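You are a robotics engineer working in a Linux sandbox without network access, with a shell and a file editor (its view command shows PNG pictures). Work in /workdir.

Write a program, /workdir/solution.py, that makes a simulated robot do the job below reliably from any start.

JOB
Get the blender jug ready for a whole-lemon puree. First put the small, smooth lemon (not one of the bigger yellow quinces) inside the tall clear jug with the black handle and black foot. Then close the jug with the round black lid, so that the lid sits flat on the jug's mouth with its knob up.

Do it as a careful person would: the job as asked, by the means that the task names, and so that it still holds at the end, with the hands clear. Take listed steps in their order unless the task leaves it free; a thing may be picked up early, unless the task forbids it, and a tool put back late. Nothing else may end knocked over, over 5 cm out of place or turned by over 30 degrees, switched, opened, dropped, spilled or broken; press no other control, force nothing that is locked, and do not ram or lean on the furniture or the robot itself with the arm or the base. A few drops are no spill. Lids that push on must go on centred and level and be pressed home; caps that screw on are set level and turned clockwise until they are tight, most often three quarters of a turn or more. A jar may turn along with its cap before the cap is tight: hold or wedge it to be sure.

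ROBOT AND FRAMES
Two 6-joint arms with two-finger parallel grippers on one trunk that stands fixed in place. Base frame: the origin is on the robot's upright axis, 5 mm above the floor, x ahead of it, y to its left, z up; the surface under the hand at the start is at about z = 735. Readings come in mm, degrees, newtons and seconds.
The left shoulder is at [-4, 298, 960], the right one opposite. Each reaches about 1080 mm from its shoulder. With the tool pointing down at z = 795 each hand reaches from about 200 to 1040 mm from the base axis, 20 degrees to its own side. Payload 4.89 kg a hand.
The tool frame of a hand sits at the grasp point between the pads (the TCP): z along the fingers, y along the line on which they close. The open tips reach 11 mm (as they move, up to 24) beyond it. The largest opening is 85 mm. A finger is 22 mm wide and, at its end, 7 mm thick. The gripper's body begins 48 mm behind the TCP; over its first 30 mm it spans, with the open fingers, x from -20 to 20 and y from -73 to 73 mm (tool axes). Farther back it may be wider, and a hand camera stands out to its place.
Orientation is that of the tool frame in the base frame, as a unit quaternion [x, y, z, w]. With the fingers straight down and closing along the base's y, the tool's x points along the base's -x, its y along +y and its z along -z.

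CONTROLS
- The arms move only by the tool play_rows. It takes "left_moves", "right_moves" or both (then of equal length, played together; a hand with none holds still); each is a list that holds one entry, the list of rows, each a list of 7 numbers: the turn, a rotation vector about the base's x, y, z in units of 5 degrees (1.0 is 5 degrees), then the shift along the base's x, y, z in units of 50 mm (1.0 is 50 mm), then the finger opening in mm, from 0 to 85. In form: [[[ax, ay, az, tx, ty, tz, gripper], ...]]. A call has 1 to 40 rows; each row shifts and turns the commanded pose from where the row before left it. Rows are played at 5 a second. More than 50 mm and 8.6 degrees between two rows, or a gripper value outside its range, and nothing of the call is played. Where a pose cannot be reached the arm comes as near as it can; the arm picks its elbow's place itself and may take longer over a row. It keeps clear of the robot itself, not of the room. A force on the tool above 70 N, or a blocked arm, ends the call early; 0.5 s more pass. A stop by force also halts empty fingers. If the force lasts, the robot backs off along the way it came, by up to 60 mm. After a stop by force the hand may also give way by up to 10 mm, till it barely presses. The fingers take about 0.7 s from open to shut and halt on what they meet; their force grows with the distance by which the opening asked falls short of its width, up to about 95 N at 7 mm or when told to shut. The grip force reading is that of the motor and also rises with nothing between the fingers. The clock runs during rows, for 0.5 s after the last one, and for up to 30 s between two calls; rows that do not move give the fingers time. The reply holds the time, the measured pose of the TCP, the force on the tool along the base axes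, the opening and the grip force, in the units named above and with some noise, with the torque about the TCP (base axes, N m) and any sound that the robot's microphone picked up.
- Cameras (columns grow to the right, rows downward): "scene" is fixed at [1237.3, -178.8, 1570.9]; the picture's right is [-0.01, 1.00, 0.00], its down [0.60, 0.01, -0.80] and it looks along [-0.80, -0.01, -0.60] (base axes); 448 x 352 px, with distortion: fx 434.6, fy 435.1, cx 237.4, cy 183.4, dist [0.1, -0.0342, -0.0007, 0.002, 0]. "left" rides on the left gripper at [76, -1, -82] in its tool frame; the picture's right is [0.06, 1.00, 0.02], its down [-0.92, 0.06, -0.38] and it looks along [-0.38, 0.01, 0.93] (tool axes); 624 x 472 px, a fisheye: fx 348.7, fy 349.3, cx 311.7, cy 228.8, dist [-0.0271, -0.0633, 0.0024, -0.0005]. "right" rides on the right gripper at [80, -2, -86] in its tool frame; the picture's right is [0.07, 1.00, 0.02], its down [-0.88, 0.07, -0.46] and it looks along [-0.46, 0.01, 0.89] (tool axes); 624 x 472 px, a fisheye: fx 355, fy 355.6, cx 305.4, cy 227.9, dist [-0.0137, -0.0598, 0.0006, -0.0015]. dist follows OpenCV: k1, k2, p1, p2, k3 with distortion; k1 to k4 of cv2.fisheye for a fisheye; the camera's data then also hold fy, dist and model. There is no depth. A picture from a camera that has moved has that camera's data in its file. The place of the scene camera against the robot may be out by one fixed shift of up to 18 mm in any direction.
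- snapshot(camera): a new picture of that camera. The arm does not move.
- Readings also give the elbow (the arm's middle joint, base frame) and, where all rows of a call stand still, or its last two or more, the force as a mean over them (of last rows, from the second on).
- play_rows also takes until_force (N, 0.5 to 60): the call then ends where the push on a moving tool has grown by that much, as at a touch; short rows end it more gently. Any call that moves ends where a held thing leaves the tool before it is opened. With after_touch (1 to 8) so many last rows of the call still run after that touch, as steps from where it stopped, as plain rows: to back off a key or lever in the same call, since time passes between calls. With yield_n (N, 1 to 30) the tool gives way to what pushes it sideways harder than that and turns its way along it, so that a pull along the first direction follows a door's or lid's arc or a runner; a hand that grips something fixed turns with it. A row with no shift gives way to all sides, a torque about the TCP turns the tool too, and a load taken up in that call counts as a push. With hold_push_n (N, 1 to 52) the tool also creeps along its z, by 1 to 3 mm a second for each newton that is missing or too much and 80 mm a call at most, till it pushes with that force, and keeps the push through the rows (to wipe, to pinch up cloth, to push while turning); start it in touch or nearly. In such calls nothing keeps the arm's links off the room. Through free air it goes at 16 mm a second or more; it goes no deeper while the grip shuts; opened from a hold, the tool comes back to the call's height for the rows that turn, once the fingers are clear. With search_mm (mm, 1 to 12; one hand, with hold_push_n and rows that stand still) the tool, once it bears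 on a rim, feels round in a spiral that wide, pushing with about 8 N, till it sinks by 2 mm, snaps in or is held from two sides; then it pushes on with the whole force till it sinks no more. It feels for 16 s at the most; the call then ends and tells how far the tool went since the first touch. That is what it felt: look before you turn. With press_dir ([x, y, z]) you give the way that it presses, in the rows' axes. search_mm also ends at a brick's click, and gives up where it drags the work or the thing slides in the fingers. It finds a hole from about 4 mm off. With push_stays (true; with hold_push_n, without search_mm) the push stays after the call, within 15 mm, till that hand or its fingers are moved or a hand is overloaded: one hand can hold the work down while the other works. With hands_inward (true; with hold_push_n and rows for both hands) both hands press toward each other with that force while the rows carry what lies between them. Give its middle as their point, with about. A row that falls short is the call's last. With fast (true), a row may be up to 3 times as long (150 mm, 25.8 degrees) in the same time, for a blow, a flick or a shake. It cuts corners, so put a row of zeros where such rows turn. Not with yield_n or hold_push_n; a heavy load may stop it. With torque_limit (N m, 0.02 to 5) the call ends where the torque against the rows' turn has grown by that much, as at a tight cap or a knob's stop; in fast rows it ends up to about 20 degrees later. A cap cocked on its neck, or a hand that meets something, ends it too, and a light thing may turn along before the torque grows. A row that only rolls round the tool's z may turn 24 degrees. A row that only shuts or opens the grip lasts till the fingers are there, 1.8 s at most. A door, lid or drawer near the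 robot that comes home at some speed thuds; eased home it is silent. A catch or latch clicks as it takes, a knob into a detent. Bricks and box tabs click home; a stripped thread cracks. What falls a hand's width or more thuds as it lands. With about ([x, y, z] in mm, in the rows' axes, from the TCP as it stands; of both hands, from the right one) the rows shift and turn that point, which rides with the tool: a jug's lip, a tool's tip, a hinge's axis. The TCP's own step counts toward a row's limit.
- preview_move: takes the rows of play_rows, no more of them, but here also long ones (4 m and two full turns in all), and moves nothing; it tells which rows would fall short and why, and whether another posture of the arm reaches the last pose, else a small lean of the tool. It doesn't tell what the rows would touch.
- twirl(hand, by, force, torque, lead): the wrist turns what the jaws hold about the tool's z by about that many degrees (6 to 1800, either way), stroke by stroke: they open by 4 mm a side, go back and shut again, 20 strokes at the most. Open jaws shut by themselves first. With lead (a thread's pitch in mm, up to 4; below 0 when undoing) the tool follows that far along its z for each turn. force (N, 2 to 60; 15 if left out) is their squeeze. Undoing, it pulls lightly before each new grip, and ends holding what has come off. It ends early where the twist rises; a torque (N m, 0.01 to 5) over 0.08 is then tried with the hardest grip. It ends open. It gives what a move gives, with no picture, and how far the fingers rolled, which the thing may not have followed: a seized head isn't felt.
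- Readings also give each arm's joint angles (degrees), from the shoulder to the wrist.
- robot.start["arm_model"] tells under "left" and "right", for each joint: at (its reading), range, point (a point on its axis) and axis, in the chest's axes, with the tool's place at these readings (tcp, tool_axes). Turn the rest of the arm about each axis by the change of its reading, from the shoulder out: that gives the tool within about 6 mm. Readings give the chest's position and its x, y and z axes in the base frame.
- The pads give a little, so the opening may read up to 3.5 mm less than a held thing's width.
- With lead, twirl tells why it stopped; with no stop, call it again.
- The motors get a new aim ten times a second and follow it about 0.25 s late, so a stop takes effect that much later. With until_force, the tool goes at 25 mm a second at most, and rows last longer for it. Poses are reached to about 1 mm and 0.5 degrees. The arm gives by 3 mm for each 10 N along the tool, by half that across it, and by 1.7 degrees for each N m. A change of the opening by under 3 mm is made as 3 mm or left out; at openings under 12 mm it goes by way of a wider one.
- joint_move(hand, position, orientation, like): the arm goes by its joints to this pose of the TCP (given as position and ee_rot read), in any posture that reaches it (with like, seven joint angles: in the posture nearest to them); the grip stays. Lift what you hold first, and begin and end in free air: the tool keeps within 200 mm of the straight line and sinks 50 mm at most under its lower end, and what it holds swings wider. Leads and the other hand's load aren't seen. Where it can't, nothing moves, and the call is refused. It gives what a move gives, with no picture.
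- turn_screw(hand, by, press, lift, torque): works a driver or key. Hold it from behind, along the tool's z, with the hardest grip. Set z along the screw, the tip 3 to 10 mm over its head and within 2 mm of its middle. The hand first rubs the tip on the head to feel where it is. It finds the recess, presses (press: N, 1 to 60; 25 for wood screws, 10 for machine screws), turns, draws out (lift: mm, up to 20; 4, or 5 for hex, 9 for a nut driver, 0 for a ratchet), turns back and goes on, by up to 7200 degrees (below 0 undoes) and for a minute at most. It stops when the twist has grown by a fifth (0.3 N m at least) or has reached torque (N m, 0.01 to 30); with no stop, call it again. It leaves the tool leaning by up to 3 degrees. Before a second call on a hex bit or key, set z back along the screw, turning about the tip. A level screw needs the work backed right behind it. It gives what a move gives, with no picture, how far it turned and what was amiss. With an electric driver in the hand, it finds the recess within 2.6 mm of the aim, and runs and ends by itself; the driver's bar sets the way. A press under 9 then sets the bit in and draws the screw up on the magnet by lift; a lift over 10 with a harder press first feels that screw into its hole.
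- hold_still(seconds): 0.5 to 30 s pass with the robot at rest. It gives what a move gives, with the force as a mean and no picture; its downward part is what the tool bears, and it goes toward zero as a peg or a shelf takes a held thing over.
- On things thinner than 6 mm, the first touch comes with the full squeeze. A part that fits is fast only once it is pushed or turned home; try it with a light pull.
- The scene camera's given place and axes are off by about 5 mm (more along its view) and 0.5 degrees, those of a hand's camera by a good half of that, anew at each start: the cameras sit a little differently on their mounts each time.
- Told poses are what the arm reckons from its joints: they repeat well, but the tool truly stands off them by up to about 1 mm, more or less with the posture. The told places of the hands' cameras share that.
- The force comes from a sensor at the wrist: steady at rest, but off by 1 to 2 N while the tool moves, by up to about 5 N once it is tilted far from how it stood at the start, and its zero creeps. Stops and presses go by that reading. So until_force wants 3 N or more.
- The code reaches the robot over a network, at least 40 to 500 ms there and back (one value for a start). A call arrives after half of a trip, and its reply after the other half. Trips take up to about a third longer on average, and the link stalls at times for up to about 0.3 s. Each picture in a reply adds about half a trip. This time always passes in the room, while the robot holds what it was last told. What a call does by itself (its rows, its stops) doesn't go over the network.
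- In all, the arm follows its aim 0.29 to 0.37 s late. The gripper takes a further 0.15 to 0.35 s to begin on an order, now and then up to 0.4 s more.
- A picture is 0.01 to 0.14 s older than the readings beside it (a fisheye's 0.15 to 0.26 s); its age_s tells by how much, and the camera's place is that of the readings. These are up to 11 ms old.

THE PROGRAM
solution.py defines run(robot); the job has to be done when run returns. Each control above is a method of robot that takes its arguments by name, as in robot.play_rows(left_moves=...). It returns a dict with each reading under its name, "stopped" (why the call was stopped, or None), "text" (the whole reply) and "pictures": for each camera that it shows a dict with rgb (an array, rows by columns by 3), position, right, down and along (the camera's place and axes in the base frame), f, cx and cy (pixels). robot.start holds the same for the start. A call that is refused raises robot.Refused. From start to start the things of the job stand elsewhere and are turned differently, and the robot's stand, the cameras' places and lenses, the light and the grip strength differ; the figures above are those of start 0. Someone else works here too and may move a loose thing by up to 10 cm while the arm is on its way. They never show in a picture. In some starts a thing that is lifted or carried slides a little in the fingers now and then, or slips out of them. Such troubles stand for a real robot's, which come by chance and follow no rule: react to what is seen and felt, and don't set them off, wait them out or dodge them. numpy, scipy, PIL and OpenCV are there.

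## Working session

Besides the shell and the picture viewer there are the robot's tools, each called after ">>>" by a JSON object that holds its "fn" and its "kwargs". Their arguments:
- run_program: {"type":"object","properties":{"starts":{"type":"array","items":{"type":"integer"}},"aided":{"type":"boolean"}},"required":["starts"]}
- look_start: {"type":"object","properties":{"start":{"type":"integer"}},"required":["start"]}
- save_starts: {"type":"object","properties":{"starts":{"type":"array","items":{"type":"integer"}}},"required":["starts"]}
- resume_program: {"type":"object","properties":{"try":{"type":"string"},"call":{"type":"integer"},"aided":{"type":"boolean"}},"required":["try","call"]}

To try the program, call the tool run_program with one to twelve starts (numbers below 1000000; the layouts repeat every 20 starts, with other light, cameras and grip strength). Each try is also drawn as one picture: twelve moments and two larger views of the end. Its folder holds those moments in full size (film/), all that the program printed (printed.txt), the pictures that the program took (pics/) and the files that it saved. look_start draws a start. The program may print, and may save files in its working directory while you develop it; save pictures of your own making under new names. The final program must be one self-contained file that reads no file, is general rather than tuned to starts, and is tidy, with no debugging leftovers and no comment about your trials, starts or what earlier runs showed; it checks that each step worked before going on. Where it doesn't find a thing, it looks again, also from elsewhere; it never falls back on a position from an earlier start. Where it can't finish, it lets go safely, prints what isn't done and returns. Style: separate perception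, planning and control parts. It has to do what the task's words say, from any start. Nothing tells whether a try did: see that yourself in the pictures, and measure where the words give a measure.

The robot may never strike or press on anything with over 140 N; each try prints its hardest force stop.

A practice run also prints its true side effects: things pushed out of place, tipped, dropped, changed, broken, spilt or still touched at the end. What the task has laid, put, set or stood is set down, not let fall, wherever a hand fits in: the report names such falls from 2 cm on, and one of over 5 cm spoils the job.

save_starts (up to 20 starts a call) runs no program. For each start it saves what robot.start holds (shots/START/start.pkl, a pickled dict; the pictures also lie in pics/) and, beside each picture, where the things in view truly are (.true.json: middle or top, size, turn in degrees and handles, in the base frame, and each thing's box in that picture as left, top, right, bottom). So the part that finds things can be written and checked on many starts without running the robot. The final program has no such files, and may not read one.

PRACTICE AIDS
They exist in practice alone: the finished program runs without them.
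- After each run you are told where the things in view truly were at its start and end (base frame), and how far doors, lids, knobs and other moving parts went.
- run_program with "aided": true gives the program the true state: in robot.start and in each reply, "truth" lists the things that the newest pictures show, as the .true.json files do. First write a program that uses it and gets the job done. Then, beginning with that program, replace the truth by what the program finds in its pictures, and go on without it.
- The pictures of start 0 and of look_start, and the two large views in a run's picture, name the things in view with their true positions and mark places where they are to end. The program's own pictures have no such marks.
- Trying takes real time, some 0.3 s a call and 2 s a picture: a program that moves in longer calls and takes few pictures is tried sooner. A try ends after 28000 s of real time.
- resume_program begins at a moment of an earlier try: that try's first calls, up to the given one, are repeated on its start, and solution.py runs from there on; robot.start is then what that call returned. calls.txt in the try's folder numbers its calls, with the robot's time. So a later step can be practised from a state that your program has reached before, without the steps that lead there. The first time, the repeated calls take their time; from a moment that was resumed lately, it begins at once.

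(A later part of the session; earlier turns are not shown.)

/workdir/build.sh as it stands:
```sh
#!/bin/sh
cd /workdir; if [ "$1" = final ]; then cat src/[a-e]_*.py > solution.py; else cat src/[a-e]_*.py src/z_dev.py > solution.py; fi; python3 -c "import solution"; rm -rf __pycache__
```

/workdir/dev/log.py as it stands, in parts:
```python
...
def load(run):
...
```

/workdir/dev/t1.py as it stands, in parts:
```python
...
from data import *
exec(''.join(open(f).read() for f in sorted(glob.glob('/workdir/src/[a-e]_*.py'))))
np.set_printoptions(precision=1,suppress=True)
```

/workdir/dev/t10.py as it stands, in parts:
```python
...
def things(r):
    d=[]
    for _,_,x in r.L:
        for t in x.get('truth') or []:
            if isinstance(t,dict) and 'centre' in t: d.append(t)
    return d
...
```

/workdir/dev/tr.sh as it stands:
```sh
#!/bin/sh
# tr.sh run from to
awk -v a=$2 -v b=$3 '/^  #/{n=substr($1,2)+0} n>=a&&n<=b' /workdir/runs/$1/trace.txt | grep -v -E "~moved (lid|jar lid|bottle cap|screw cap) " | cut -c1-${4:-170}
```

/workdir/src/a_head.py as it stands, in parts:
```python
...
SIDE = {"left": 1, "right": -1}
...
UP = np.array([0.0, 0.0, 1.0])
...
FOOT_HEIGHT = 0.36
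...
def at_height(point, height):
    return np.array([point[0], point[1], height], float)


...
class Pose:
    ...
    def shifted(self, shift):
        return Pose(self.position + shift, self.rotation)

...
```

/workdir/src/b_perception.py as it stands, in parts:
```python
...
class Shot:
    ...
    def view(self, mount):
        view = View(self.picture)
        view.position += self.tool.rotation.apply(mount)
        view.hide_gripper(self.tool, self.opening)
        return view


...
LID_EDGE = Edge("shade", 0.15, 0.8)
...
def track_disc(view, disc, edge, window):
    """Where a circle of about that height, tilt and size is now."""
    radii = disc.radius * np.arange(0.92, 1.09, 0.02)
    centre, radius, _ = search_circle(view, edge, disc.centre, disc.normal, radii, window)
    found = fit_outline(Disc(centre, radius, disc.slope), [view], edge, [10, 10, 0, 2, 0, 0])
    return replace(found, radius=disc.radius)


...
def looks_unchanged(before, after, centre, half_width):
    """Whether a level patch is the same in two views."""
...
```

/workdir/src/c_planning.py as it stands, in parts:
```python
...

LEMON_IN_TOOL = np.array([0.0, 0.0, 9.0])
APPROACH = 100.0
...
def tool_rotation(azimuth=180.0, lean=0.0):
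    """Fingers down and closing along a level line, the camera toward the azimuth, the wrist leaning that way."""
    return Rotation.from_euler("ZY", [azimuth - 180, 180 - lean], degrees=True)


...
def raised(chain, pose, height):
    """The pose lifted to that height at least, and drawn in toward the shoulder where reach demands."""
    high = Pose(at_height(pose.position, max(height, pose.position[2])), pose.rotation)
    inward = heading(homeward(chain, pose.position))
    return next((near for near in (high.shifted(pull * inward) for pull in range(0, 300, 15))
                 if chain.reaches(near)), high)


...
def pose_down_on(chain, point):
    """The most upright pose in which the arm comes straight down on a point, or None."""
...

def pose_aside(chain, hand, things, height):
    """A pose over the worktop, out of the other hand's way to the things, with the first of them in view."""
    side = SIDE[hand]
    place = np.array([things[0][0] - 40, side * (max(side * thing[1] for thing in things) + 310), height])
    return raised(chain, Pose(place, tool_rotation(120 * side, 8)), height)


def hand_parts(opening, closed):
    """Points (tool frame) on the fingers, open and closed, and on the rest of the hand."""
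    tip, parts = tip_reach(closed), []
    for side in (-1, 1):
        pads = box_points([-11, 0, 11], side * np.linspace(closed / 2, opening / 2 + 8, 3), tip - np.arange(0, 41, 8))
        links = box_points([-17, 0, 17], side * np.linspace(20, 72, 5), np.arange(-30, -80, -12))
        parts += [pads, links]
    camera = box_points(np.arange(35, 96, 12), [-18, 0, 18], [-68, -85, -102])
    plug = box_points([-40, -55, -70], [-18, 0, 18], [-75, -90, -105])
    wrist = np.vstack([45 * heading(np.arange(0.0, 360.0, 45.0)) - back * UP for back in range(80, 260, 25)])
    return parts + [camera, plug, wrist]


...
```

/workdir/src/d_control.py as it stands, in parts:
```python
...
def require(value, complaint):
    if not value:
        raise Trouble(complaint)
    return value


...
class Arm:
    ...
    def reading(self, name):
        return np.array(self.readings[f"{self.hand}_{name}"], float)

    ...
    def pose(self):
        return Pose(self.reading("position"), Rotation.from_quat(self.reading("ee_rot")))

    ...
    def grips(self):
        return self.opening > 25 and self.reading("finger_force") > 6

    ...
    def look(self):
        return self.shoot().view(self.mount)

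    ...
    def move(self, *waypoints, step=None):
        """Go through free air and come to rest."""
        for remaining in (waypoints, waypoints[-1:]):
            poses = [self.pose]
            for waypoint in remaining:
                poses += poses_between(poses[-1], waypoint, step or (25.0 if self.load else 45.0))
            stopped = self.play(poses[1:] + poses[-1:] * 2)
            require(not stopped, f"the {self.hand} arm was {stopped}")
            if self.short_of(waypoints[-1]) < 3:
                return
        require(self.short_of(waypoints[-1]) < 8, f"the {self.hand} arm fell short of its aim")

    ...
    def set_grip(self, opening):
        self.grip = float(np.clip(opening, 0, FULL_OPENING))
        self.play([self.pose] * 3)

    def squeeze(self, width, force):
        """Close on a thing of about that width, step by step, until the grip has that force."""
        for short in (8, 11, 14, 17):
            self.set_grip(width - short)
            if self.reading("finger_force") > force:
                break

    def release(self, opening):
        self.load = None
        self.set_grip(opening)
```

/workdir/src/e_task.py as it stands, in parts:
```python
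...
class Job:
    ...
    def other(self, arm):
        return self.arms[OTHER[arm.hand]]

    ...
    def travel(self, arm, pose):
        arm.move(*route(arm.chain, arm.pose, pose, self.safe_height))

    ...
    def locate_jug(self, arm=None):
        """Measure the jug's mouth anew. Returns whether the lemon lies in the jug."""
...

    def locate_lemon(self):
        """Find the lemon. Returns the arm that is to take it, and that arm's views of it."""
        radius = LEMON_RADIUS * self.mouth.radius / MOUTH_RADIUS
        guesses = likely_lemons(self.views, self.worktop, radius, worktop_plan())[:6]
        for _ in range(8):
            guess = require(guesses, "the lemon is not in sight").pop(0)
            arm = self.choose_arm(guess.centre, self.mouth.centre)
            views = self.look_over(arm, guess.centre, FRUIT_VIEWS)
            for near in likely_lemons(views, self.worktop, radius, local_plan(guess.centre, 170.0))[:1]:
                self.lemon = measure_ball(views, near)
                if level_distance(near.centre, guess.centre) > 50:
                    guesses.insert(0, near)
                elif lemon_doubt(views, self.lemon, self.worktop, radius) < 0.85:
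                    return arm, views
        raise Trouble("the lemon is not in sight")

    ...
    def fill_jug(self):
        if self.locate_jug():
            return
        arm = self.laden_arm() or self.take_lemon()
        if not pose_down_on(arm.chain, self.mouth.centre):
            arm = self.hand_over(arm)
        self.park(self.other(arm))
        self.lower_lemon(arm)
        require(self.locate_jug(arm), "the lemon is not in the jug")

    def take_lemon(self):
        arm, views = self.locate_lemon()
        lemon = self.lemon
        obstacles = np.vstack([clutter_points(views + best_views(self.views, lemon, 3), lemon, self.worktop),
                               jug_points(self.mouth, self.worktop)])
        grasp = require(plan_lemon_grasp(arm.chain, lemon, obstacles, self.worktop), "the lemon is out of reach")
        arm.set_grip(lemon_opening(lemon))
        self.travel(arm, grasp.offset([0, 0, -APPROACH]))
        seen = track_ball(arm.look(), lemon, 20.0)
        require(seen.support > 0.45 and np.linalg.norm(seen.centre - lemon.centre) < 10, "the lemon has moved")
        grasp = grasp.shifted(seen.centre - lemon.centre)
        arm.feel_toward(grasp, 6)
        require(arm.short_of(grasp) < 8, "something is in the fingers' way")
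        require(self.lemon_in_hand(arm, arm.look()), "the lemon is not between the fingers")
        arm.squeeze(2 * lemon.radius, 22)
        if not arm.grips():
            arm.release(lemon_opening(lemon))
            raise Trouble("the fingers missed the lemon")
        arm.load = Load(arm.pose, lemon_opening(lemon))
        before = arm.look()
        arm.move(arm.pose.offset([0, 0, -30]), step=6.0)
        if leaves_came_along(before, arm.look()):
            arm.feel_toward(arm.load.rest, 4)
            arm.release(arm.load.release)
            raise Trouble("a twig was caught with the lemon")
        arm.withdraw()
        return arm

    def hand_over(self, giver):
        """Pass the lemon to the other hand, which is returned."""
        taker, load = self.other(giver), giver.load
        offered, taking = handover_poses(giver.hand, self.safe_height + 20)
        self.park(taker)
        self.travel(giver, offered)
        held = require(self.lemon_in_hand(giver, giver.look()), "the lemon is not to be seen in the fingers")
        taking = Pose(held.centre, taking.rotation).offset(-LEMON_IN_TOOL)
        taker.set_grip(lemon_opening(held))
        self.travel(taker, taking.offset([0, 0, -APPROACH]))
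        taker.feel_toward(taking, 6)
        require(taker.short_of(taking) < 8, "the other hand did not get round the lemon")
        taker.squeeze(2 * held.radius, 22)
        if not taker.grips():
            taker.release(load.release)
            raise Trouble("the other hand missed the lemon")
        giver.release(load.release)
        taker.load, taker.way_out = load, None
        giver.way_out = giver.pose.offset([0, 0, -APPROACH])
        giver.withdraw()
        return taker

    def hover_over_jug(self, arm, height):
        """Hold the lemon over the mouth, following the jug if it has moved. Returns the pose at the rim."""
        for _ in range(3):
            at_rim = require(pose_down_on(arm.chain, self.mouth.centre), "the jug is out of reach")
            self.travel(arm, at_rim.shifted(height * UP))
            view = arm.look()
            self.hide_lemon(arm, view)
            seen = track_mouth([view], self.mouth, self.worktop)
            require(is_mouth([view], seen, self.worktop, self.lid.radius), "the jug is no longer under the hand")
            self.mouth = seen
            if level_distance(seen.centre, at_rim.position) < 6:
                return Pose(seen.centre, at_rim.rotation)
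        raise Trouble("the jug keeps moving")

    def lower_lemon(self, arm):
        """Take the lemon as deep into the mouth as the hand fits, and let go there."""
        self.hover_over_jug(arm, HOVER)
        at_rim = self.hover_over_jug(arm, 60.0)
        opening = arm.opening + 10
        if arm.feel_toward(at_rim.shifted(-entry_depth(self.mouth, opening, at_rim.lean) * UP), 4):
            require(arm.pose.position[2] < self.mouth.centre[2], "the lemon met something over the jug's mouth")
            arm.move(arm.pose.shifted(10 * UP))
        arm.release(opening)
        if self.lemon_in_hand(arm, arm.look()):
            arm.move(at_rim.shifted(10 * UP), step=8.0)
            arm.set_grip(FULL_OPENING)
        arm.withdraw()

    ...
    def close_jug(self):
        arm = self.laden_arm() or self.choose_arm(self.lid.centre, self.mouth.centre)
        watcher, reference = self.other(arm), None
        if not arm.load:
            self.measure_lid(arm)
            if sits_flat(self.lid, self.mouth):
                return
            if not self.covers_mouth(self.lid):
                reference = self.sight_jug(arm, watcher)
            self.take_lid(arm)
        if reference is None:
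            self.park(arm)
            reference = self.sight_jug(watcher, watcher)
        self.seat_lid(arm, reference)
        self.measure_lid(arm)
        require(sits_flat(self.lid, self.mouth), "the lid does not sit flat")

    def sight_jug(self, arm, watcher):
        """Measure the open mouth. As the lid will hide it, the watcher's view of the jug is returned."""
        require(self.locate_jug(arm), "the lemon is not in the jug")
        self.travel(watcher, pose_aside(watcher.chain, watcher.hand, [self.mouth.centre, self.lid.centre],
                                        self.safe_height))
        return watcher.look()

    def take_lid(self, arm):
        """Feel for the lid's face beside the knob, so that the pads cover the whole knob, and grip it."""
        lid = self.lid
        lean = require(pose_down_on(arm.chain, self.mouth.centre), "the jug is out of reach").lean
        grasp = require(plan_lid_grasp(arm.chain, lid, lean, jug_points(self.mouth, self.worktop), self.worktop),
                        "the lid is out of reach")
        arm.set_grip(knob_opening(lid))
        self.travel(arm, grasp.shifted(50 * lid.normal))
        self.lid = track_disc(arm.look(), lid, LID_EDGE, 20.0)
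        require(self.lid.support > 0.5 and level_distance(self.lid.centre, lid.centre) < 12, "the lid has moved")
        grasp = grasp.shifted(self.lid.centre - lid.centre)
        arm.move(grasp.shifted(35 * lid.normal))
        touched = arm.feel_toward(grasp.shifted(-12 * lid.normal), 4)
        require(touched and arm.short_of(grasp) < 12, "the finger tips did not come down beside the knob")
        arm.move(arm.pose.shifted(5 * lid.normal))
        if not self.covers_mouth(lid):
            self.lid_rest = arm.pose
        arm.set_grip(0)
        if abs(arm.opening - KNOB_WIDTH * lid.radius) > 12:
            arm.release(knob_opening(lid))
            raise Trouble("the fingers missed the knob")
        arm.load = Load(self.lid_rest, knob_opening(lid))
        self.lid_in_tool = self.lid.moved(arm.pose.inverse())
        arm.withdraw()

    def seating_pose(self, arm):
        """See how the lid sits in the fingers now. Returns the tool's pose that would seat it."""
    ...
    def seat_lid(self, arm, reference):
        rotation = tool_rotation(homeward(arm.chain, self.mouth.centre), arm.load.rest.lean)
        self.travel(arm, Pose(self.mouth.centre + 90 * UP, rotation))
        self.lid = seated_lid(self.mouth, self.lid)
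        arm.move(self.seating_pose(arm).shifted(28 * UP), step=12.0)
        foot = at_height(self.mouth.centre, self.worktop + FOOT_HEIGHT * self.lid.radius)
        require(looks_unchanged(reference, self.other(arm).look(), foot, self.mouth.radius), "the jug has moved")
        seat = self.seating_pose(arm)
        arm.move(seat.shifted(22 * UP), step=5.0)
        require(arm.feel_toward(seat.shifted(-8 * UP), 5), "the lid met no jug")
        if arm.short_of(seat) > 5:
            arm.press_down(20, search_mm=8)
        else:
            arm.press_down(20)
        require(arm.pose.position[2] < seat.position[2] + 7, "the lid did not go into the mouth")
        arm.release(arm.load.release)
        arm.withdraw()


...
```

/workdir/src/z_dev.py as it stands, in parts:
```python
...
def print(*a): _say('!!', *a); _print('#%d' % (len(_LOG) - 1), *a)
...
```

```bash
cd /workdir && dev/tr.sh 015_start39 33 36 130; grep -A1 "^track_ball" runs/015_start39/trace.txt | grep track_mouth | cut -c1-100; echo; dev/tr.sh 015_start25 56 66 130; echo; dev/tr.sh 015_start34 52 68 130 | grep -v "F \["; dev/tr.sh 015_start38 54 68 130| grep -v "F \["
```

```text
  #33 r [451.7 119.6 979.5] F [0.3, 0.2, -0.4] o 41 47.4 18.9   
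  #34 snap right
track_ball <[449.6 117.1 967.8] r27.3 s1.00 err mon [-0.4 -0.9  0.8]>
track_mouth <[450.2 119.6 859.9] r64.6 s0.82 t0.0 err jug [ 1.1  0.3 -0.1]>
is_mouth True
  #35 r [450.  119.7 920.4] F [0.4, 0.4, -0.6] o 41 47.4 19.6   
  #36 snap right
track_ball <[448.1 117.2 908.8] r27.3 s1.00 err mon [-0.9 -0.8  0.8]>
track_mouth <[472.9   6.4 859.9] r64.6 s0.54 t0.0 err jug [  23.7 -112.9   -0.1]>
is_mouth False
!! Trouble: the jug is no longer under the hand.
track_mouth <[450.2 119.6 859.9] r64.6 s0.82 t0.0 err jug [ 1.1  0.3 -0.1]>
track_mouth <[472.9   6.4 859.9] r64.6 s0.54 t0.0 err jug [  23.7 -112.9   -0.1]>
track_mouth <[450.2 119.3 859.7] r64.6 s0.80 t0.0 err jug [ 1.   0.1 -0.3]>
track_mouth <[460.7  78.6 859.7] r64.6 s0.49 t0.0 err jug [ 11.6 -40.6  -0.3]>
track_mouth <[450.7 120.7 858.4] r64.9 s0.76 t0.0 err jug [ 1.6  1.4 -1.6]>
track_mouth <[460.1  75.4 858.4] r64.9 s0.53 t0.0 err jug [ 10.9 -43.8  -1.6]>
track_mouth <[450.3 120.  858.8] r64.8 s0.80 t0.0 err jug [ 1.1  0.8 -1.2]>
track_mouth <[416.6 126.9 858.8] r64.8 s0.49 t0.0 err jug [-32.6   7.7  -1.2]>
track_mouth <[450.4 120.3 859.2] r64.7 s0.78 t0.0 err jug [ 1.3  1.  -0.8]>
track_mouth <[464.2  88.2 859.2] r64.7 s0.51 t0.0 err jug [ 15.1 -31.1  -0.8]>
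track_mouth <[450.6 120.1 859. ] r64.8 s0.81 t0.0 err jug [ 1.4  0.9 -1. ]>
track_mouth <[419.5 129.4 859. ] r64.8 s0.60 t0.0 err jug [-29.7  10.1  -1. ]>
track_mouth <[454.1 120.  859. ] r64.8 s0.38 t0.0 err jug [ 5.   0.7 -1. ]>
track_mouth <[450.1 119.7 860. ] r64.5 s0.83 t0.0 err jug [1.  0.5 0. ]>
track_mouth <[416.2 129.  860. ] r64.5 s0.53 t0.0 err jug [-32.9   9.7   0. ]>
track_mouth <[450.6 120.1 858.5] r65.0 s0.75 t0.0 err jug [ 1.5  0.9 -1.5]>
track_mouth <[413.1 152.4 858.5] r65.0 s0.55 t0.0 err jug [-36.1  33.2  -1.5]>
track_mouth <[450.  119.8 860.2] r64.5 s0.82 t0.0 err jug [0.9 0.5 0.2]>
track_mouth <[461.9  84.9 860.2] r64.5 s0.44 t0.0 err jug [ 12.7 -34.3   0.2]>
track_mouth <[450.4 120.  858.9] r64.8 s0.84 t0.0 err jug [ 1.2  0.8 -1.1]>
track_mouth <[435.3  83.7 858.9] r64.8 s0.46 t0.0 err jug [-13.8 -35.5  -1.1]>

  #56 snap right
plan_lid_grasp <[466.5 219.5 778.9] cam 150 from 114 lean 0>
  #57 l [ 592.3   44.5 1091.5] F [-0.8, 0.2, -0.9] o 73 73.3 0.0   
  #58 l [465.8 220.5 828.9] F [0.7, -0.2, -0.2] o 73 73.3 0.0   
  #59 snap left
track_disc <[466.9 220.8 756.2] r78.0 s1.00 t0.4 err lid [-0.1 -0.2  0.2]>
     ~moved blender lid [51. 35.  0.] 0
  #60 l [467.7 221.1 813.9] F [0.6, 0.2, -0.2] o 73 73.3 0.0   
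  #61 l [466.8 220.8 790.8] F [0.0, 0.4, -0.3] o 73 73.3 0.3 {'until_force': 4} stopped in row 7 (left hand): the force on the too
  #62 l [466.8 221.  795.9] F [0.3, -0.1, -0.6] o 73 73.3 0.0   
  #63 l [466.6 221.  795.8] F [0.3, 0.4, -0.8] o 0 0.0 53.2   
  #64 l [466.6 221.  795.8] F [0.2, 0.4, -1.0] o 73 73.9 0.0   
!! Trouble: the fingers missed the knob.
  #65 l [468.4 221.4 814.1] F [-0.3, 0.3, -1.3] o 73 73.9 0.1   
  #66 l [468.5 221.4 814.1] F [-0.3, 0.4, -0.9] o 85 84.7 0.1   

  #52 snap left
track_mouth <[352.   28.7 936.7] r65.6 s0.81 t0.0 err jug [-1.2  0.  -1.3]>
measure_disc <[351.9  28.8 936.3] r65.5 s0.76 t0.0 err jug [-1.3  0.2 -1.7]>
is_mouth True
holds_lemon True
  #54 snap right
plan_lid_grasp <[351.8 277.5 783.7] cam 150 from -101 lean 0>
  #57 snap left
track_disc <[353.1 278.  763.8] r68.6 s1.00 t0.3 err lid [ 0.1  0.  -0.2]>
  #64 snap left
fit_tilted_lid <[351.9  29.  999.5] r68.6 s0.99 t1.2 err lid [-0.1  1.   0.5]>
  #66 snap right
looks_unchanged False
!! Trouble: the jug has moved.
  #54 snap left
track_mouth <[541.6  56.3 957.2] r73.3 s0.94 t0.0 err jug [-0.5  0.5  0.2]>
measure_disc <[541.7  55.9 955.2] r73.6 s0.91 t0.0 err jug [-0.4  0.  -1.8]>
is_mouth True
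holds_lemon True
  #56 snap right
plan_lid_grasp <[593.5 247.5 783.8] cam 160 from -173 lean 0>
  #59 snap left
track_disc <[595.  247.4 761.4] r77.4 s1.00 t0.4 err lid [-0.  -0.6  0.4]>
  #66 snap left
fit_tilted_lid <[ 542.6   55.3 1020.3] r77.4 s1.00 t0.5 err lid [-0.4 -0.7  1.3]>
  #68 snap right
looks_unchanged False
!! Trouble: the jug has moved.
```

```bash
cd /workdir && SC=0.8 python3 dev/log.py v/a.jpg 2 015_start39:34,36 015_start34:54,66 015_start38:56,68
```

```text
(no output)
```

View /workdir/v/a.jpg

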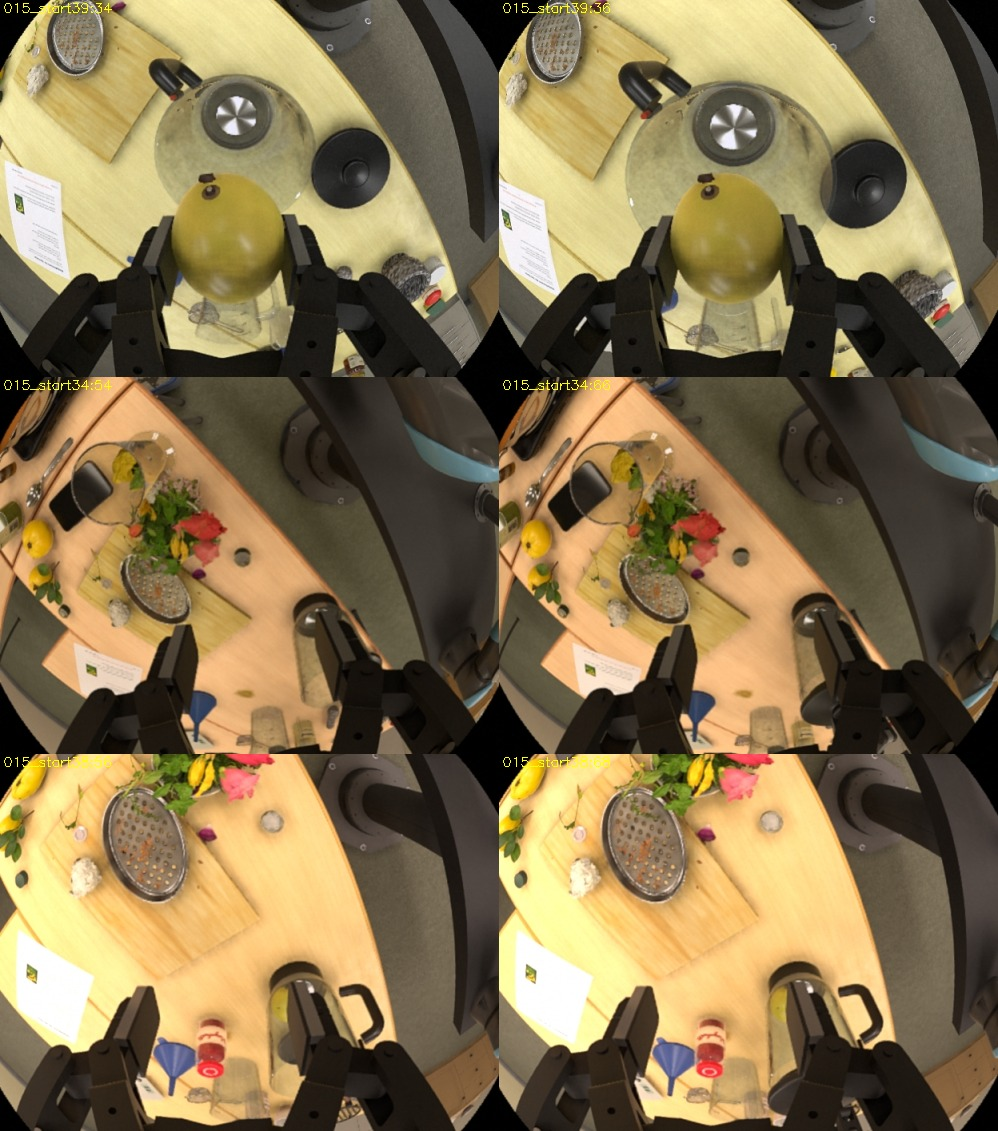

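```bash
cd /workdir && python3 - <<'E'
def sub(p,*pairs):
    s=open(p).read()
    for a,b in zip(pairs[::2],pairs[1::2]):
        assert s.count(a)==1,(a,s.count(a)); s=s.replace(a,b)
    open(p,'w').write(s)
def between(p,a,b):
    s=open(p).read(); i=s.index(a); return s[i:s.index(b,i)]
import inspect
open('/workdir/dev/ed.py','w').write('''def sub(p,*pairs):
    s=open(p).read()
    for a,b in zip(pairs[::2],pairs[1::2]):
        assert s.count(a)==1,(a,s.count(a)); s=s.replace(a,b)
    open(p,'w').write(s)
def between(p,a,b):
    s=open(p).read(); i=s.index(a); return s[i:s.index(b,i)]
A,B,C,D,E=['/workdir/src/'+f+'.py' for f in 'a_head b_perception c_planning d_control e_task'.split()]
''')
A,B,C,D,E=['/workdir/src/'+f+'.py' for f in 'a_head b_perception c_planning d_control e_task'.split()]
sub(C,between(C,'def pose_aside','def hand_parts'),'''def pose_aside(chain, hand, things, height):
    """A pose over the worktop, out of the other hand's way to the things, with the first of them in view."""
    side = SIDE[hand]
    place = np.array([things[0][0] - 40, side * (max(side * thing[1] for thing in things) + 310), height])
    _, across, down = things[0] - place
    roll = Rotation.from_euler("x", np.arctan2(across, -down) / 2)
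    return raised(chain, Pose(place, roll * tool_rotation()), height)


''','[0.0, 0.0, 9.0]','[0.0, 0.0, 5.0]')
sub(D,'self.reading("finger_force") > 6','self.reading("finger_force") > 2',
 between(D,'    def squeeze','    def release'),'''    def grip_gently(self, width):
        """Close on a soft thing of about that width, step by step, until it just resists."""
        for short in (4, 7, 10, 13):
            self.set_grip(width - short)
            if self.reading("finger_force") > 7:
                break

''')
sub(E,'arm.squeeze(2 * lemon.radius, 22)','arm.grip_gently(2 * lemon.radius)','taker.squeeze(2 * held.radius, 22)','taker.grip_gently(2 * held.radius)',
 between(E,'    def hover_over_jug','        opening = arm.opening + 10'),'''    def lower_lemon(self, arm):
        """Take the lemon as deep into the mouth as the hand fits, and let go there."""
        self.locate_jug(arm)
        reference = self.watch_jug(self.other(arm))
        at_rim = require(pose_down_on(arm.chain, self.mouth.centre), "the jug is out of reach")
        self.travel(arm, at_rim.shifted(60 * UP))
        self.check_jug(self.other(arm), reference)
''',
'''        arm.release(opening)
        if self.lemon_in_hand''','''        self.check_jug(self.other(arm), reference)
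        arm.release(opening)
        if self.lemon_in_hand''',
'''    def locate_lemon(self):''','''    def jug_foot(self):
        return at_height(self.mouth.centre, self.worktop + FOOT_HEIGHT * self.lid.radius)

    def watch_jug(self, watcher):
        """Post the free hand beside the jug, which the laden one will hardly see. Returns its view."""
        self.travel(watcher, pose_aside(watcher.chain, watcher.hand, [self.jug_foot(), self.lid.centre],
                                        self.safe_height))
        return watcher.look()

    def check_jug(self, watcher, reference):
        require(looks_unchanged(reference, watcher.look(), self.jug_foot(), self.mouth.radius), "the jug has moved")

    def locate_lemon(self):''',
'''                reference = self.sight_jug(arm, watcher)
''','''                require(self.locate_jug(arm), "the lemon is not in the jug")
                reference = self.watch_jug(watcher)
''','''            reference = self.sight_jug(watcher, watcher)
''','''            require(self.locate_jug(watcher), "the lemon is not in the jug")
            reference = self.watch_jug(watcher)
''',between(E,'    def sight_jug','    def take_lid'),'''    def follow_lid(self, arm, tolerance):
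        """Look at the lid under the hand. Returns how far it lies from where it was thought to be."""
        expected, self.lid = self.lid, track_disc(arm.look(), self.lid, LID_EDGE, 20.0)
        shift = self.lid.centre - expected.centre
        require(self.lid.support > 0.5 and np.linalg.norm(shift) < tolerance, "the lid has moved")
        return shift

''',between(E,'        self.lid = track_disc(arm.look(), lid, LID_EDGE, 20.0)','        arm.move(grasp.shifted(35'),'''        grasp = grasp.shifted(self.follow_lid(arm, 12))
''','''        arm.move(arm.pose.shifted(5 * lid.normal))
''','''        arm.move(arm.pose.shifted(5 * lid.normal))
        self.follow_lid(arm, 6)
''',between(E,'        foot = at_height(self.mouth.centre, self.worktop + FOOT_HEIGHT * self.lid.radius)\n        require','        seat = self.seating_pose(arm)'),'''        self.check_jug(self.other(arm), reference)
''')
E
./build.sh; sed -i 's/^        _print(.cpu/        _print(" " * 2400, *[l[3:40] for l in _TXT if l.startswith("!!")][-12:])\n&/' src/z_dev.py; tail -4 src/z_dev.py; sed -i '/" " \* 2400/d' src/z_dev.py
```

```text
        if not getattr(robot, 'replay', False) is True:
            _pk.dump(_LOG, open('log.pkl', 'wb')); open('trace.txt', 'w').write('\n'.join(_TXT) + '\n')
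        _print(" " * 2400, *[l[3:40] for l in _TXT if l.startswith("!!")][-12:])
        _print('cpu %.0f' % (_time.process_time() - t0))
```

>>> {"fn": "run_program", "kwargs": {"starts": [25,38,39,21], "aided": true}}

```text
start 25: the program ran to its end; ended at 227 s after 123 calls; force stops 0; side effects: none; picture: runs/016_start25/film.png
truly, at the start (base frame, mm): lemon middle [781.0, -448.0, 767.0], turned -91.0 degrees; blender jug middle [541.0, 14.0, 844.0], turned -91.0 degrees; blender lid middle [467.0, 221.0, 756.0], turned 57.0 degrees; pink rose middle [460.0, -298.0, 810.0], turned -91.0 degrees; evening primrose flower middle [490.0, -333.0, 807.0], turned -89.0 degrees; red rose middle [440.0, -335.0, 812.0], turned -91.0 degrees; short yarrow sprig middle [454.0, -323.0, 773.0], turned -91.0 degrees; mint sprig middle [528.0, -327.0, 776.0], turned -93.0 degrees; clover sprig middle [457.0, -341.0, 766.0], turned -91.0 degrees; thyme sprig middle [546.0, -362.0, 771.0], turned -90.0 degrees; pink yarrow sprig middle [440.0, -383.0, 774.0], turned -91.0 degrees; lemon balm sprig middle [521.0, -366.0, 782.0], turned -90.0 degrees; white yarrow sprig middle [459.0, -400.0, 783.0], turned -89.0 degrees; rosemary sprig middle [509.0, -393.0, 774.0], turned -90.0 degrees; open primrose flower middle [451.0, -482.0, 827.0], turned -91.0 degrees; rosebud sprig middle [505.0, -397.0, 782.0], turned -88.0 degrees
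truly, at the end (base frame, mm): lemon middle [522.0, 58.0, 796.0], turned 17.0 degrees; blender jug middle [541.0, 14.0, 844.0], turned -91.0 degrees; blender lid middle [542.0, 39.0, 960.0], turned 44.0 degrees; open primrose flower middle [451.0, -482.0, 827.0], turned -91.0 degrees; peppermint sprig middle [439.0, -474.0, 813.0], turned -91.0 degrees; mixing beaker middle [447.0, -478.0, 826.0], turned -154.0 degrees; red rose middle [440.0, -335.0, 812.0], turned -91.0 degrees; mortar middle [459.0, 524.0, 780.0], turned -59.0 degrees; evening primrose flower middle [490.0, -333.0, 807.0], turned -89.0 degrees; white yarrow sprig middle [459.0, -400.0, 783.0], turned -89.0 degrees; pink rose middle [460.0, -298.0, 810.0], turned -91.0 degrees; pink yarrow sprig middle [440.0, -383.0, 774.0], turned -91.0 degrees; marigold sprig middle [485.0, -398.0, 780.0], turned -90.0 degrees; rosebud sprig middle [505.0, -397.0, 782.0], turned -88.0 degrees; rosemary sprig middle [509.0, -393.0, 774.0], turned -90.0 degrees; lemon balm sprig middle [521.0, -366.0, 782.0], turned -90.0 degrees
truly, parts that move: spray button slides from 0 (shut) to 5 (open) mm: -0 at the start, -0 to -0 on the way, -0 at the end; lid safety pin slides from 0 (shut) to 5 (open) mm: -0 at the start, -0 to -0 on the way, -0 at the end; dial turns from 0 (shut) to 355 (open) degrees: 0 at the start, 0 to 0 on the way, 0 at the end
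#65 Trouble: the left arm was stopped in row 3 (left hand): the held thing left the tool; the commanded pose is now the measured one.
#123 Done: the lemon is in the jug and the lid sits flat on its mouth.
cpu 27

start 38: the program ran to its end; ended at 266 s after 124 calls; force stops 0; side effects: none; picture: runs/016_start38/film.png
truly, at the start (base frame, mm): lemon middle [759.0, -480.0, 772.0], turned -94.0 degrees; blender jug middle [515.0, 55.0, 848.0], turned -176.0 degrees; blender lid middle [595.0, 248.0, 761.0], turned 85.0 degrees; pink rose middle [446.0, -317.0, 814.0], turned -94.0 degrees; evening primrose flower middle [474.0, -353.0, 812.0], turned -92.0 degrees; red rose middle [425.0, -353.0, 817.0], turned -94.0 degrees; mint sprig middle [512.0, -349.0, 781.0], turned -95.0 degrees
truly, at the end (base frame, mm): lemon middle [527.0, 36.0, 802.0], turned -4.0 degrees; blender jug middle [515.0, 54.0, 848.0], turned -176.0 degrees; blender lid middle [541.0, 56.0, 964.0], turned 68.0 degrees; open primrose flower middle [429.0, -500.0, 832.0], turned -94.0 degrees; peppermint sprig middle [418.0, -491.0, 818.0], turned -94.0 degrees; mixing beaker middle [425.0, -495.0, 830.0], turned -156.0 degrees; red rose middle [425.0, -353.0, 817.0], turned -94.0 degrees; evening primrose flower middle [474.0, -353.0, 812.0], turned -92.0 degrees; pink rose middle [446.0, -317.0, 814.0], turned -94.0 degrees; white yarrow sprig middle [441.0, -418.0, 788.0], turned -91.0 degrees; mortar middle [503.0, 509.0, 785.0], turned -70.0 degrees; pink yarrow sprig middle [422.0, -400.0, 779.0], turned -94.0 degrees; marigold sprig middle [467.0, -417.0, 785.0], turned -92.0 degrees; rosebud sprig middle [487.0, -417.0, 787.0], turned -92.0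 degrees; rosemary sprig middle [491.0, -414.0, 779.0], turned -92.0 degrees; mallow flower middle [505.0, -339.0, 800.0], turned -94.0 degrees
truly, parts that move: lid safety pin slides from 0 (shut) to 5 (open) mm: -0 at the start, -0 to -0 on the way, -0 at the end; spray button slides from 0 (shut) to 5 (open) mm: -0 at the start, -0 to -0 on the way, -0 at the end; dial turns from 0 (shut) to 355 (open) degrees: 0 at the start, 0 to 0 on the way, 0 at the end
#66 Trouble: the lid has moved.
#124 Done: the lemon is in the jug and the lid sits flat on its mouth.
cpu 27

start 39: the program ran to its end; ended at 249 s after 119 calls; force stops 0; side effects: none; picture: runs/016_start39/film.png
truly, at the start (base frame, mm): lemon middle [718.0, -276.0, 697.0], turned -83.0 degrees; blender jug middle [452.0, 96.0, 765.0], turned -83.0 degrees; blender lid middle [351.0, 292.0, 688.0], turned 102.0 degrees; evening primrose flower middle [450.0, -212.0, 733.0], turned -82.0 degrees; pink rose middle [423.0, -193.0, 736.0], turned -86.0 degrees; red rose middle [408.0, -220.0, 738.0], turned -83.0 degrees; mint sprig middle [483.0, -202.0, 706.0], turned -84.0 degrees; thyme sprig middle [503.0, -230.0, 702.0], turned -83.0 degrees; lemon balm sprig middle [482.0, -236.0, 711.0], turned -82.0 degrees; oval grater middle [561.0, -158.0, 689.0], turned -95.0 degrees; short yarrow sprig middle [418.0, -207.0, 703.0], turned -83.0 degrees; crumpled tissue middle [662.0, -161.0, 697.0]; rosemary sprig middle [474.0, -262.0, 704.0], turned -82.0 degrees; rosebud sprig middle [471.0, -266.0, 712.0], turned -81.0 degrees; pink yarrow sprig middle [413.0, -261.0, 704.0], turned -83.0 degrees; white yarrow sprig middle [433.0, -274.0, 712.0], turned -82.0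 degrees
truly, at the end (base frame, mm): lemon middle [433.0, 104.0, 724.0], turned 24.0 degrees; blender jug middle [452.0, 96.0, 765.0], turned -83.0 degrees; blender lid middle [451.0, 118.0, 867.0], turned 95.0 degrees; wooden spoon middle [503.0, -638.0, 818.0], turned 35.0 degrees; open primrose flower middle [435.0, -346.0, 750.0], turned -83.0 degrees; mixing beaker middle [431.0, -343.0, 749.0], turned -145.0 degrees; peppermint sprig middle [424.0, -341.0, 738.0], turned -83.0 degrees; wide cooking pot middle [526.0, -611.0, 772.0], turned -83.0 degrees; mortar middle [353.0, 579.0, 711.0], turned -101.0 degrees; lid middle [464.0, 636.0, 737.0], turned -143.0 degrees; screw cap middle [637.0, 542.0, 780.0], turned -106.0 degrees; pestle middle [500.0, 533.0, 689.0], turned -133.0 degrees; lavender oil bottle middle [464.0, 636.0, 706.0], turned -143.0 degrees; jar lid middle [269.0, 662.0, 712.0], turned -74.0 degrees; red rose middle [408.0, -220.0, 738.0], turned -83.0 degrees; white yarrow sprig middle [433.0, -274.0, 712.0], turned -82.0 degrees
truly, parts that move: spray button slides from 0 (shut) to 5 (open) mm: -0 at the start, -0 to -0 on the way, -0 at the end; lid safety pin slides from 0 (shut) to 5 (open) mm: -0 at the start, -0 to -0 on the way, -0 at the end; dial turns from 0 (shut) to 355 (open) degrees: 0 at the start, 0 to 0 on the way, 0 at the end; left heat knob turns from 0 (shut) to 130 (open) degrees: 0 at the start, 0 to 0 on the way, 0 at the end
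#62 Trouble: the lid has moved.
#119 Done: the lemon is in the jug and the lid sits flat on its mouth.
cpu 25

start 21: the program ran to its end; ended at 199 s after 97 calls; force stops 0; side effects: none; picture: runs/016_start21/film.png
truly, at the start (base frame, mm): lemon middle [983.0, -331.0, 759.0], turned -93.0 degrees; blender jug middle [904.0, 205.0, 834.0], turned 178.0 degrees; blender lid middle [668.0, 297.0, 748.0], turned 174.0 degrees; jar lid middle [672.0, 41.0, 845.0], turned -157.0 degrees; red rose middle [651.0, -208.0, 803.0], turned -93.0 degrees; pink rose middle [672.0, -172.0, 801.0], turned -93.0 degrees; evening primrose flower middle [700.0, -208.0, 798.0], turned -91.0 degrees; pink yarrow sprig middle [649.0, -255.0, 766.0], turned -93.0 degrees; open primrose flower middle [657.0, -354.0, 818.0], turned -93.0 degrees; short yarrow sprig middle [665.0, -197.0, 764.0], turned -93.0 degrees; white yarrow sprig middle [668.0, -273.0, 775.0], turned -91.0 degrees; mixing beaker middle [653.0, -349.0, 817.0], turned -155.0 degrees; mint sprig middle [737.0, -204.0, 768.0], turned -95.0 degrees; soap dispenser pump middle [704.0, 492.0, 882.0], slid to -0.0 (shut 0.0, open 13.0); patterned bowl middle [697.0, -234.0, 755.0], turned -93.0 degrees; marigold sprig middle [693.0, -271.0, 772.0], turned -92.0 degrees
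truly, at the end (base frame, mm): lemon middle [954.0, 211.0, 789.0], turned 117.0 degrees; blender jug middle [904.0, 205.0, 834.0], turned 178.0 degrees; blender lid middle [931.0, 205.0, 949.0], turned 170.0 degrees; soap dispenser pump middle [704.0, 492.0, 882.0], slid to -0.0 (shut 0.0, open 13.0); mixing beaker middle [653.0, -349.0, 817.0], turned -155.0 degrees; wooden spoon middle [675.0, -690.0, 890.0], turned 25.0 degrees
truly, parts that move: soap dispenser pump slides from 0 (shut) to 13 (open) mm: -0 at the start, -0 to -0 on the way, -0 at the end; lid safety pin slides from 0 (shut) to 5 (open) mm: -0 at the start, -0 to 3.9 on the way, 3.9 at the end; spray button slides from 0 (shut) to 5 (open) mm: -0 at the start, -0 to -0 on the way, -0 at the end
#97 Done: the lemon is in the jug and the lid sits flat on its mouth.
cpu 21
```

```bash
cd /workdir && cat > dev/grip.py <<'E'
import sys; sys.path.insert(0,'/workdir/dev')
import log as lg, numpy as np, glob
for run in [x.split('/')[-1] for x in sorted(glob.glob('/workdir/runs/%s*'%sys.argv[1]))]:
    L=lg.load(run); out=[]; last={}; mn={}
    for i,(n,kw,d) in enumerate(L):
        if n=='play_rows':
            h='right' if 'right_moves' in kw else 'left'; o=kw[h+'_moves'][0][0][6]; F=d[h+'_finger_force']
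            if o!=last.get(h):
                if h in mn and o>last[h]: out.append('end %.1f F%.0f |'%mn[h])
                mn.pop(h,None)
                if 20<o<last.get(h,0) and o<64: out.append('%s%d %.0f>%.1f F%.0f'%(h[0],i,o,d[h+'_opening'],F))
            elif 20<o<64 and F>.8: mn[h]=(d[h+'_opening'],F)
            last[h]=o
    print(run[4:],', '.join(out))
E
python3 dev/grip.py 016; dev/tr.sh 016_start25 59 67 150; SC=0.65 python3 dev/log.py v/a.jpg 3 $(for n in 25 38 21; do echo 016_start$n:$(grep -B1 looks_unch runs/016_start$n/trace.txt | grep -o "#[0-9]*" | tr -d '#' | head -3| paste -sd,); done)
```

```text
start21 r26 59>59.8 F2, r27 56>58.8 F11, l37 59>63.2 F17, end 58.5 F12 |, end 60.9 F9 |
start25 r26 59>58.7 F6, r27 56>58.1 F11, end 57.6 F10 |
start38 r26 58>59.1 F4, r27 55>58.0 F9, end 58.0 F9 |
start39 r26 51>51.8 F5, r27 48>51.2 F11, end 51.2 F10 |
  #59 snap right
plan_lid_grasp <[466.9 218.9 776.9] cam 150 from 152 lean 0>
  #60 l [ 592.1   44.1 1091.9] F [-0.2, 0.2, -0.6] o 74 74.4 0.0   
  #61 l [466.5 218.6 827.4] F [0.4, 0.2, -0.4] o 74 74.4 0.0   
  #62 snap left
track_disc <[467.9 220.1 754.1] r78.4 s1.00 t0.4 err lid [ 0.9 -0.9 -1.9]>
  #63 l [467.6 220.8 811.8] F [0.0, -0.1, -0.3] o 74 74.4 0.1   
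  #64 l [467.9 220.2 776.2] F [-1.8, 1.4, 6.6] o 74 73.7 6.5 {'until_force': 4} stopped in row 10 (left hand): the force on the tool changed by as muc
  #65 l [467.8 220.1 780.5] F [0.2, -0.1, -1.1] o 74 73.9 0.1  stopped in row 3 (left hand): the held thing left the tool; the commanded pose is now t
!! Trouble: the left arm was stopped in row 3 (left hand): the held thing left the tool; the commanded pose is now the measured one.
  #66 l [467.5 220.6 812. ] F [-0.3, 0.6, -0.8] o 74 73.9 0.0   
  #67 l [467.5 220.5 812. ] F [-0.1, 0.5, -0.8] o 85 85.1 0.1   
```

View /workdir/v/a.jpg

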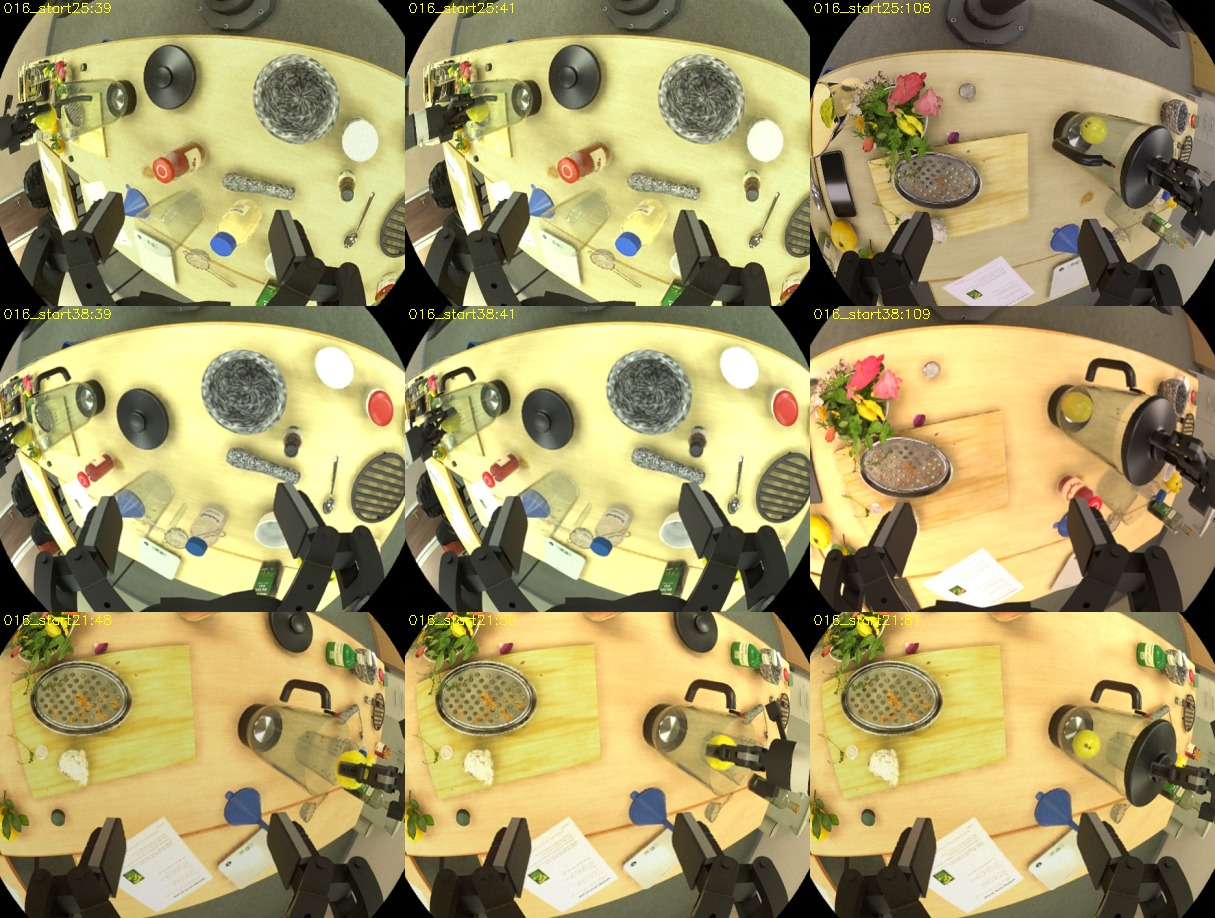

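```bash
cd /workdir && python3 - <<'E'
import sys; sys.path.insert(0,'dev')
from ed import *
sub(D,'''            require(not stopped, f"the {self.hand} arm was {stopped}")
''','''            lifted_off = stopped and "left the tool" in stopped and not self.load
            require(not stopped or lifted_off, f"the {self.hand} arm was {stopped}")
''')
sub(E,between(E,'    def watch_jug','        return watcher.look()'),'''    def watch_jug(self, watcher, *keep_clear):
        """Post the free hand beside the jug, which the laden one will hardly see. Returns its view."""
        self.travel(watcher, pose_aside(watcher.chain, watcher.hand, [self.jug_foot(), *keep_clear], self.safe_height))
''','''                reference = self.watch_jug(watcher)
            self.take_lid''','''                reference = self.watch_jug(watcher, self.lid.centre)
            self.take_lid''')
E
./build.sh
```

```text
(no output)
```

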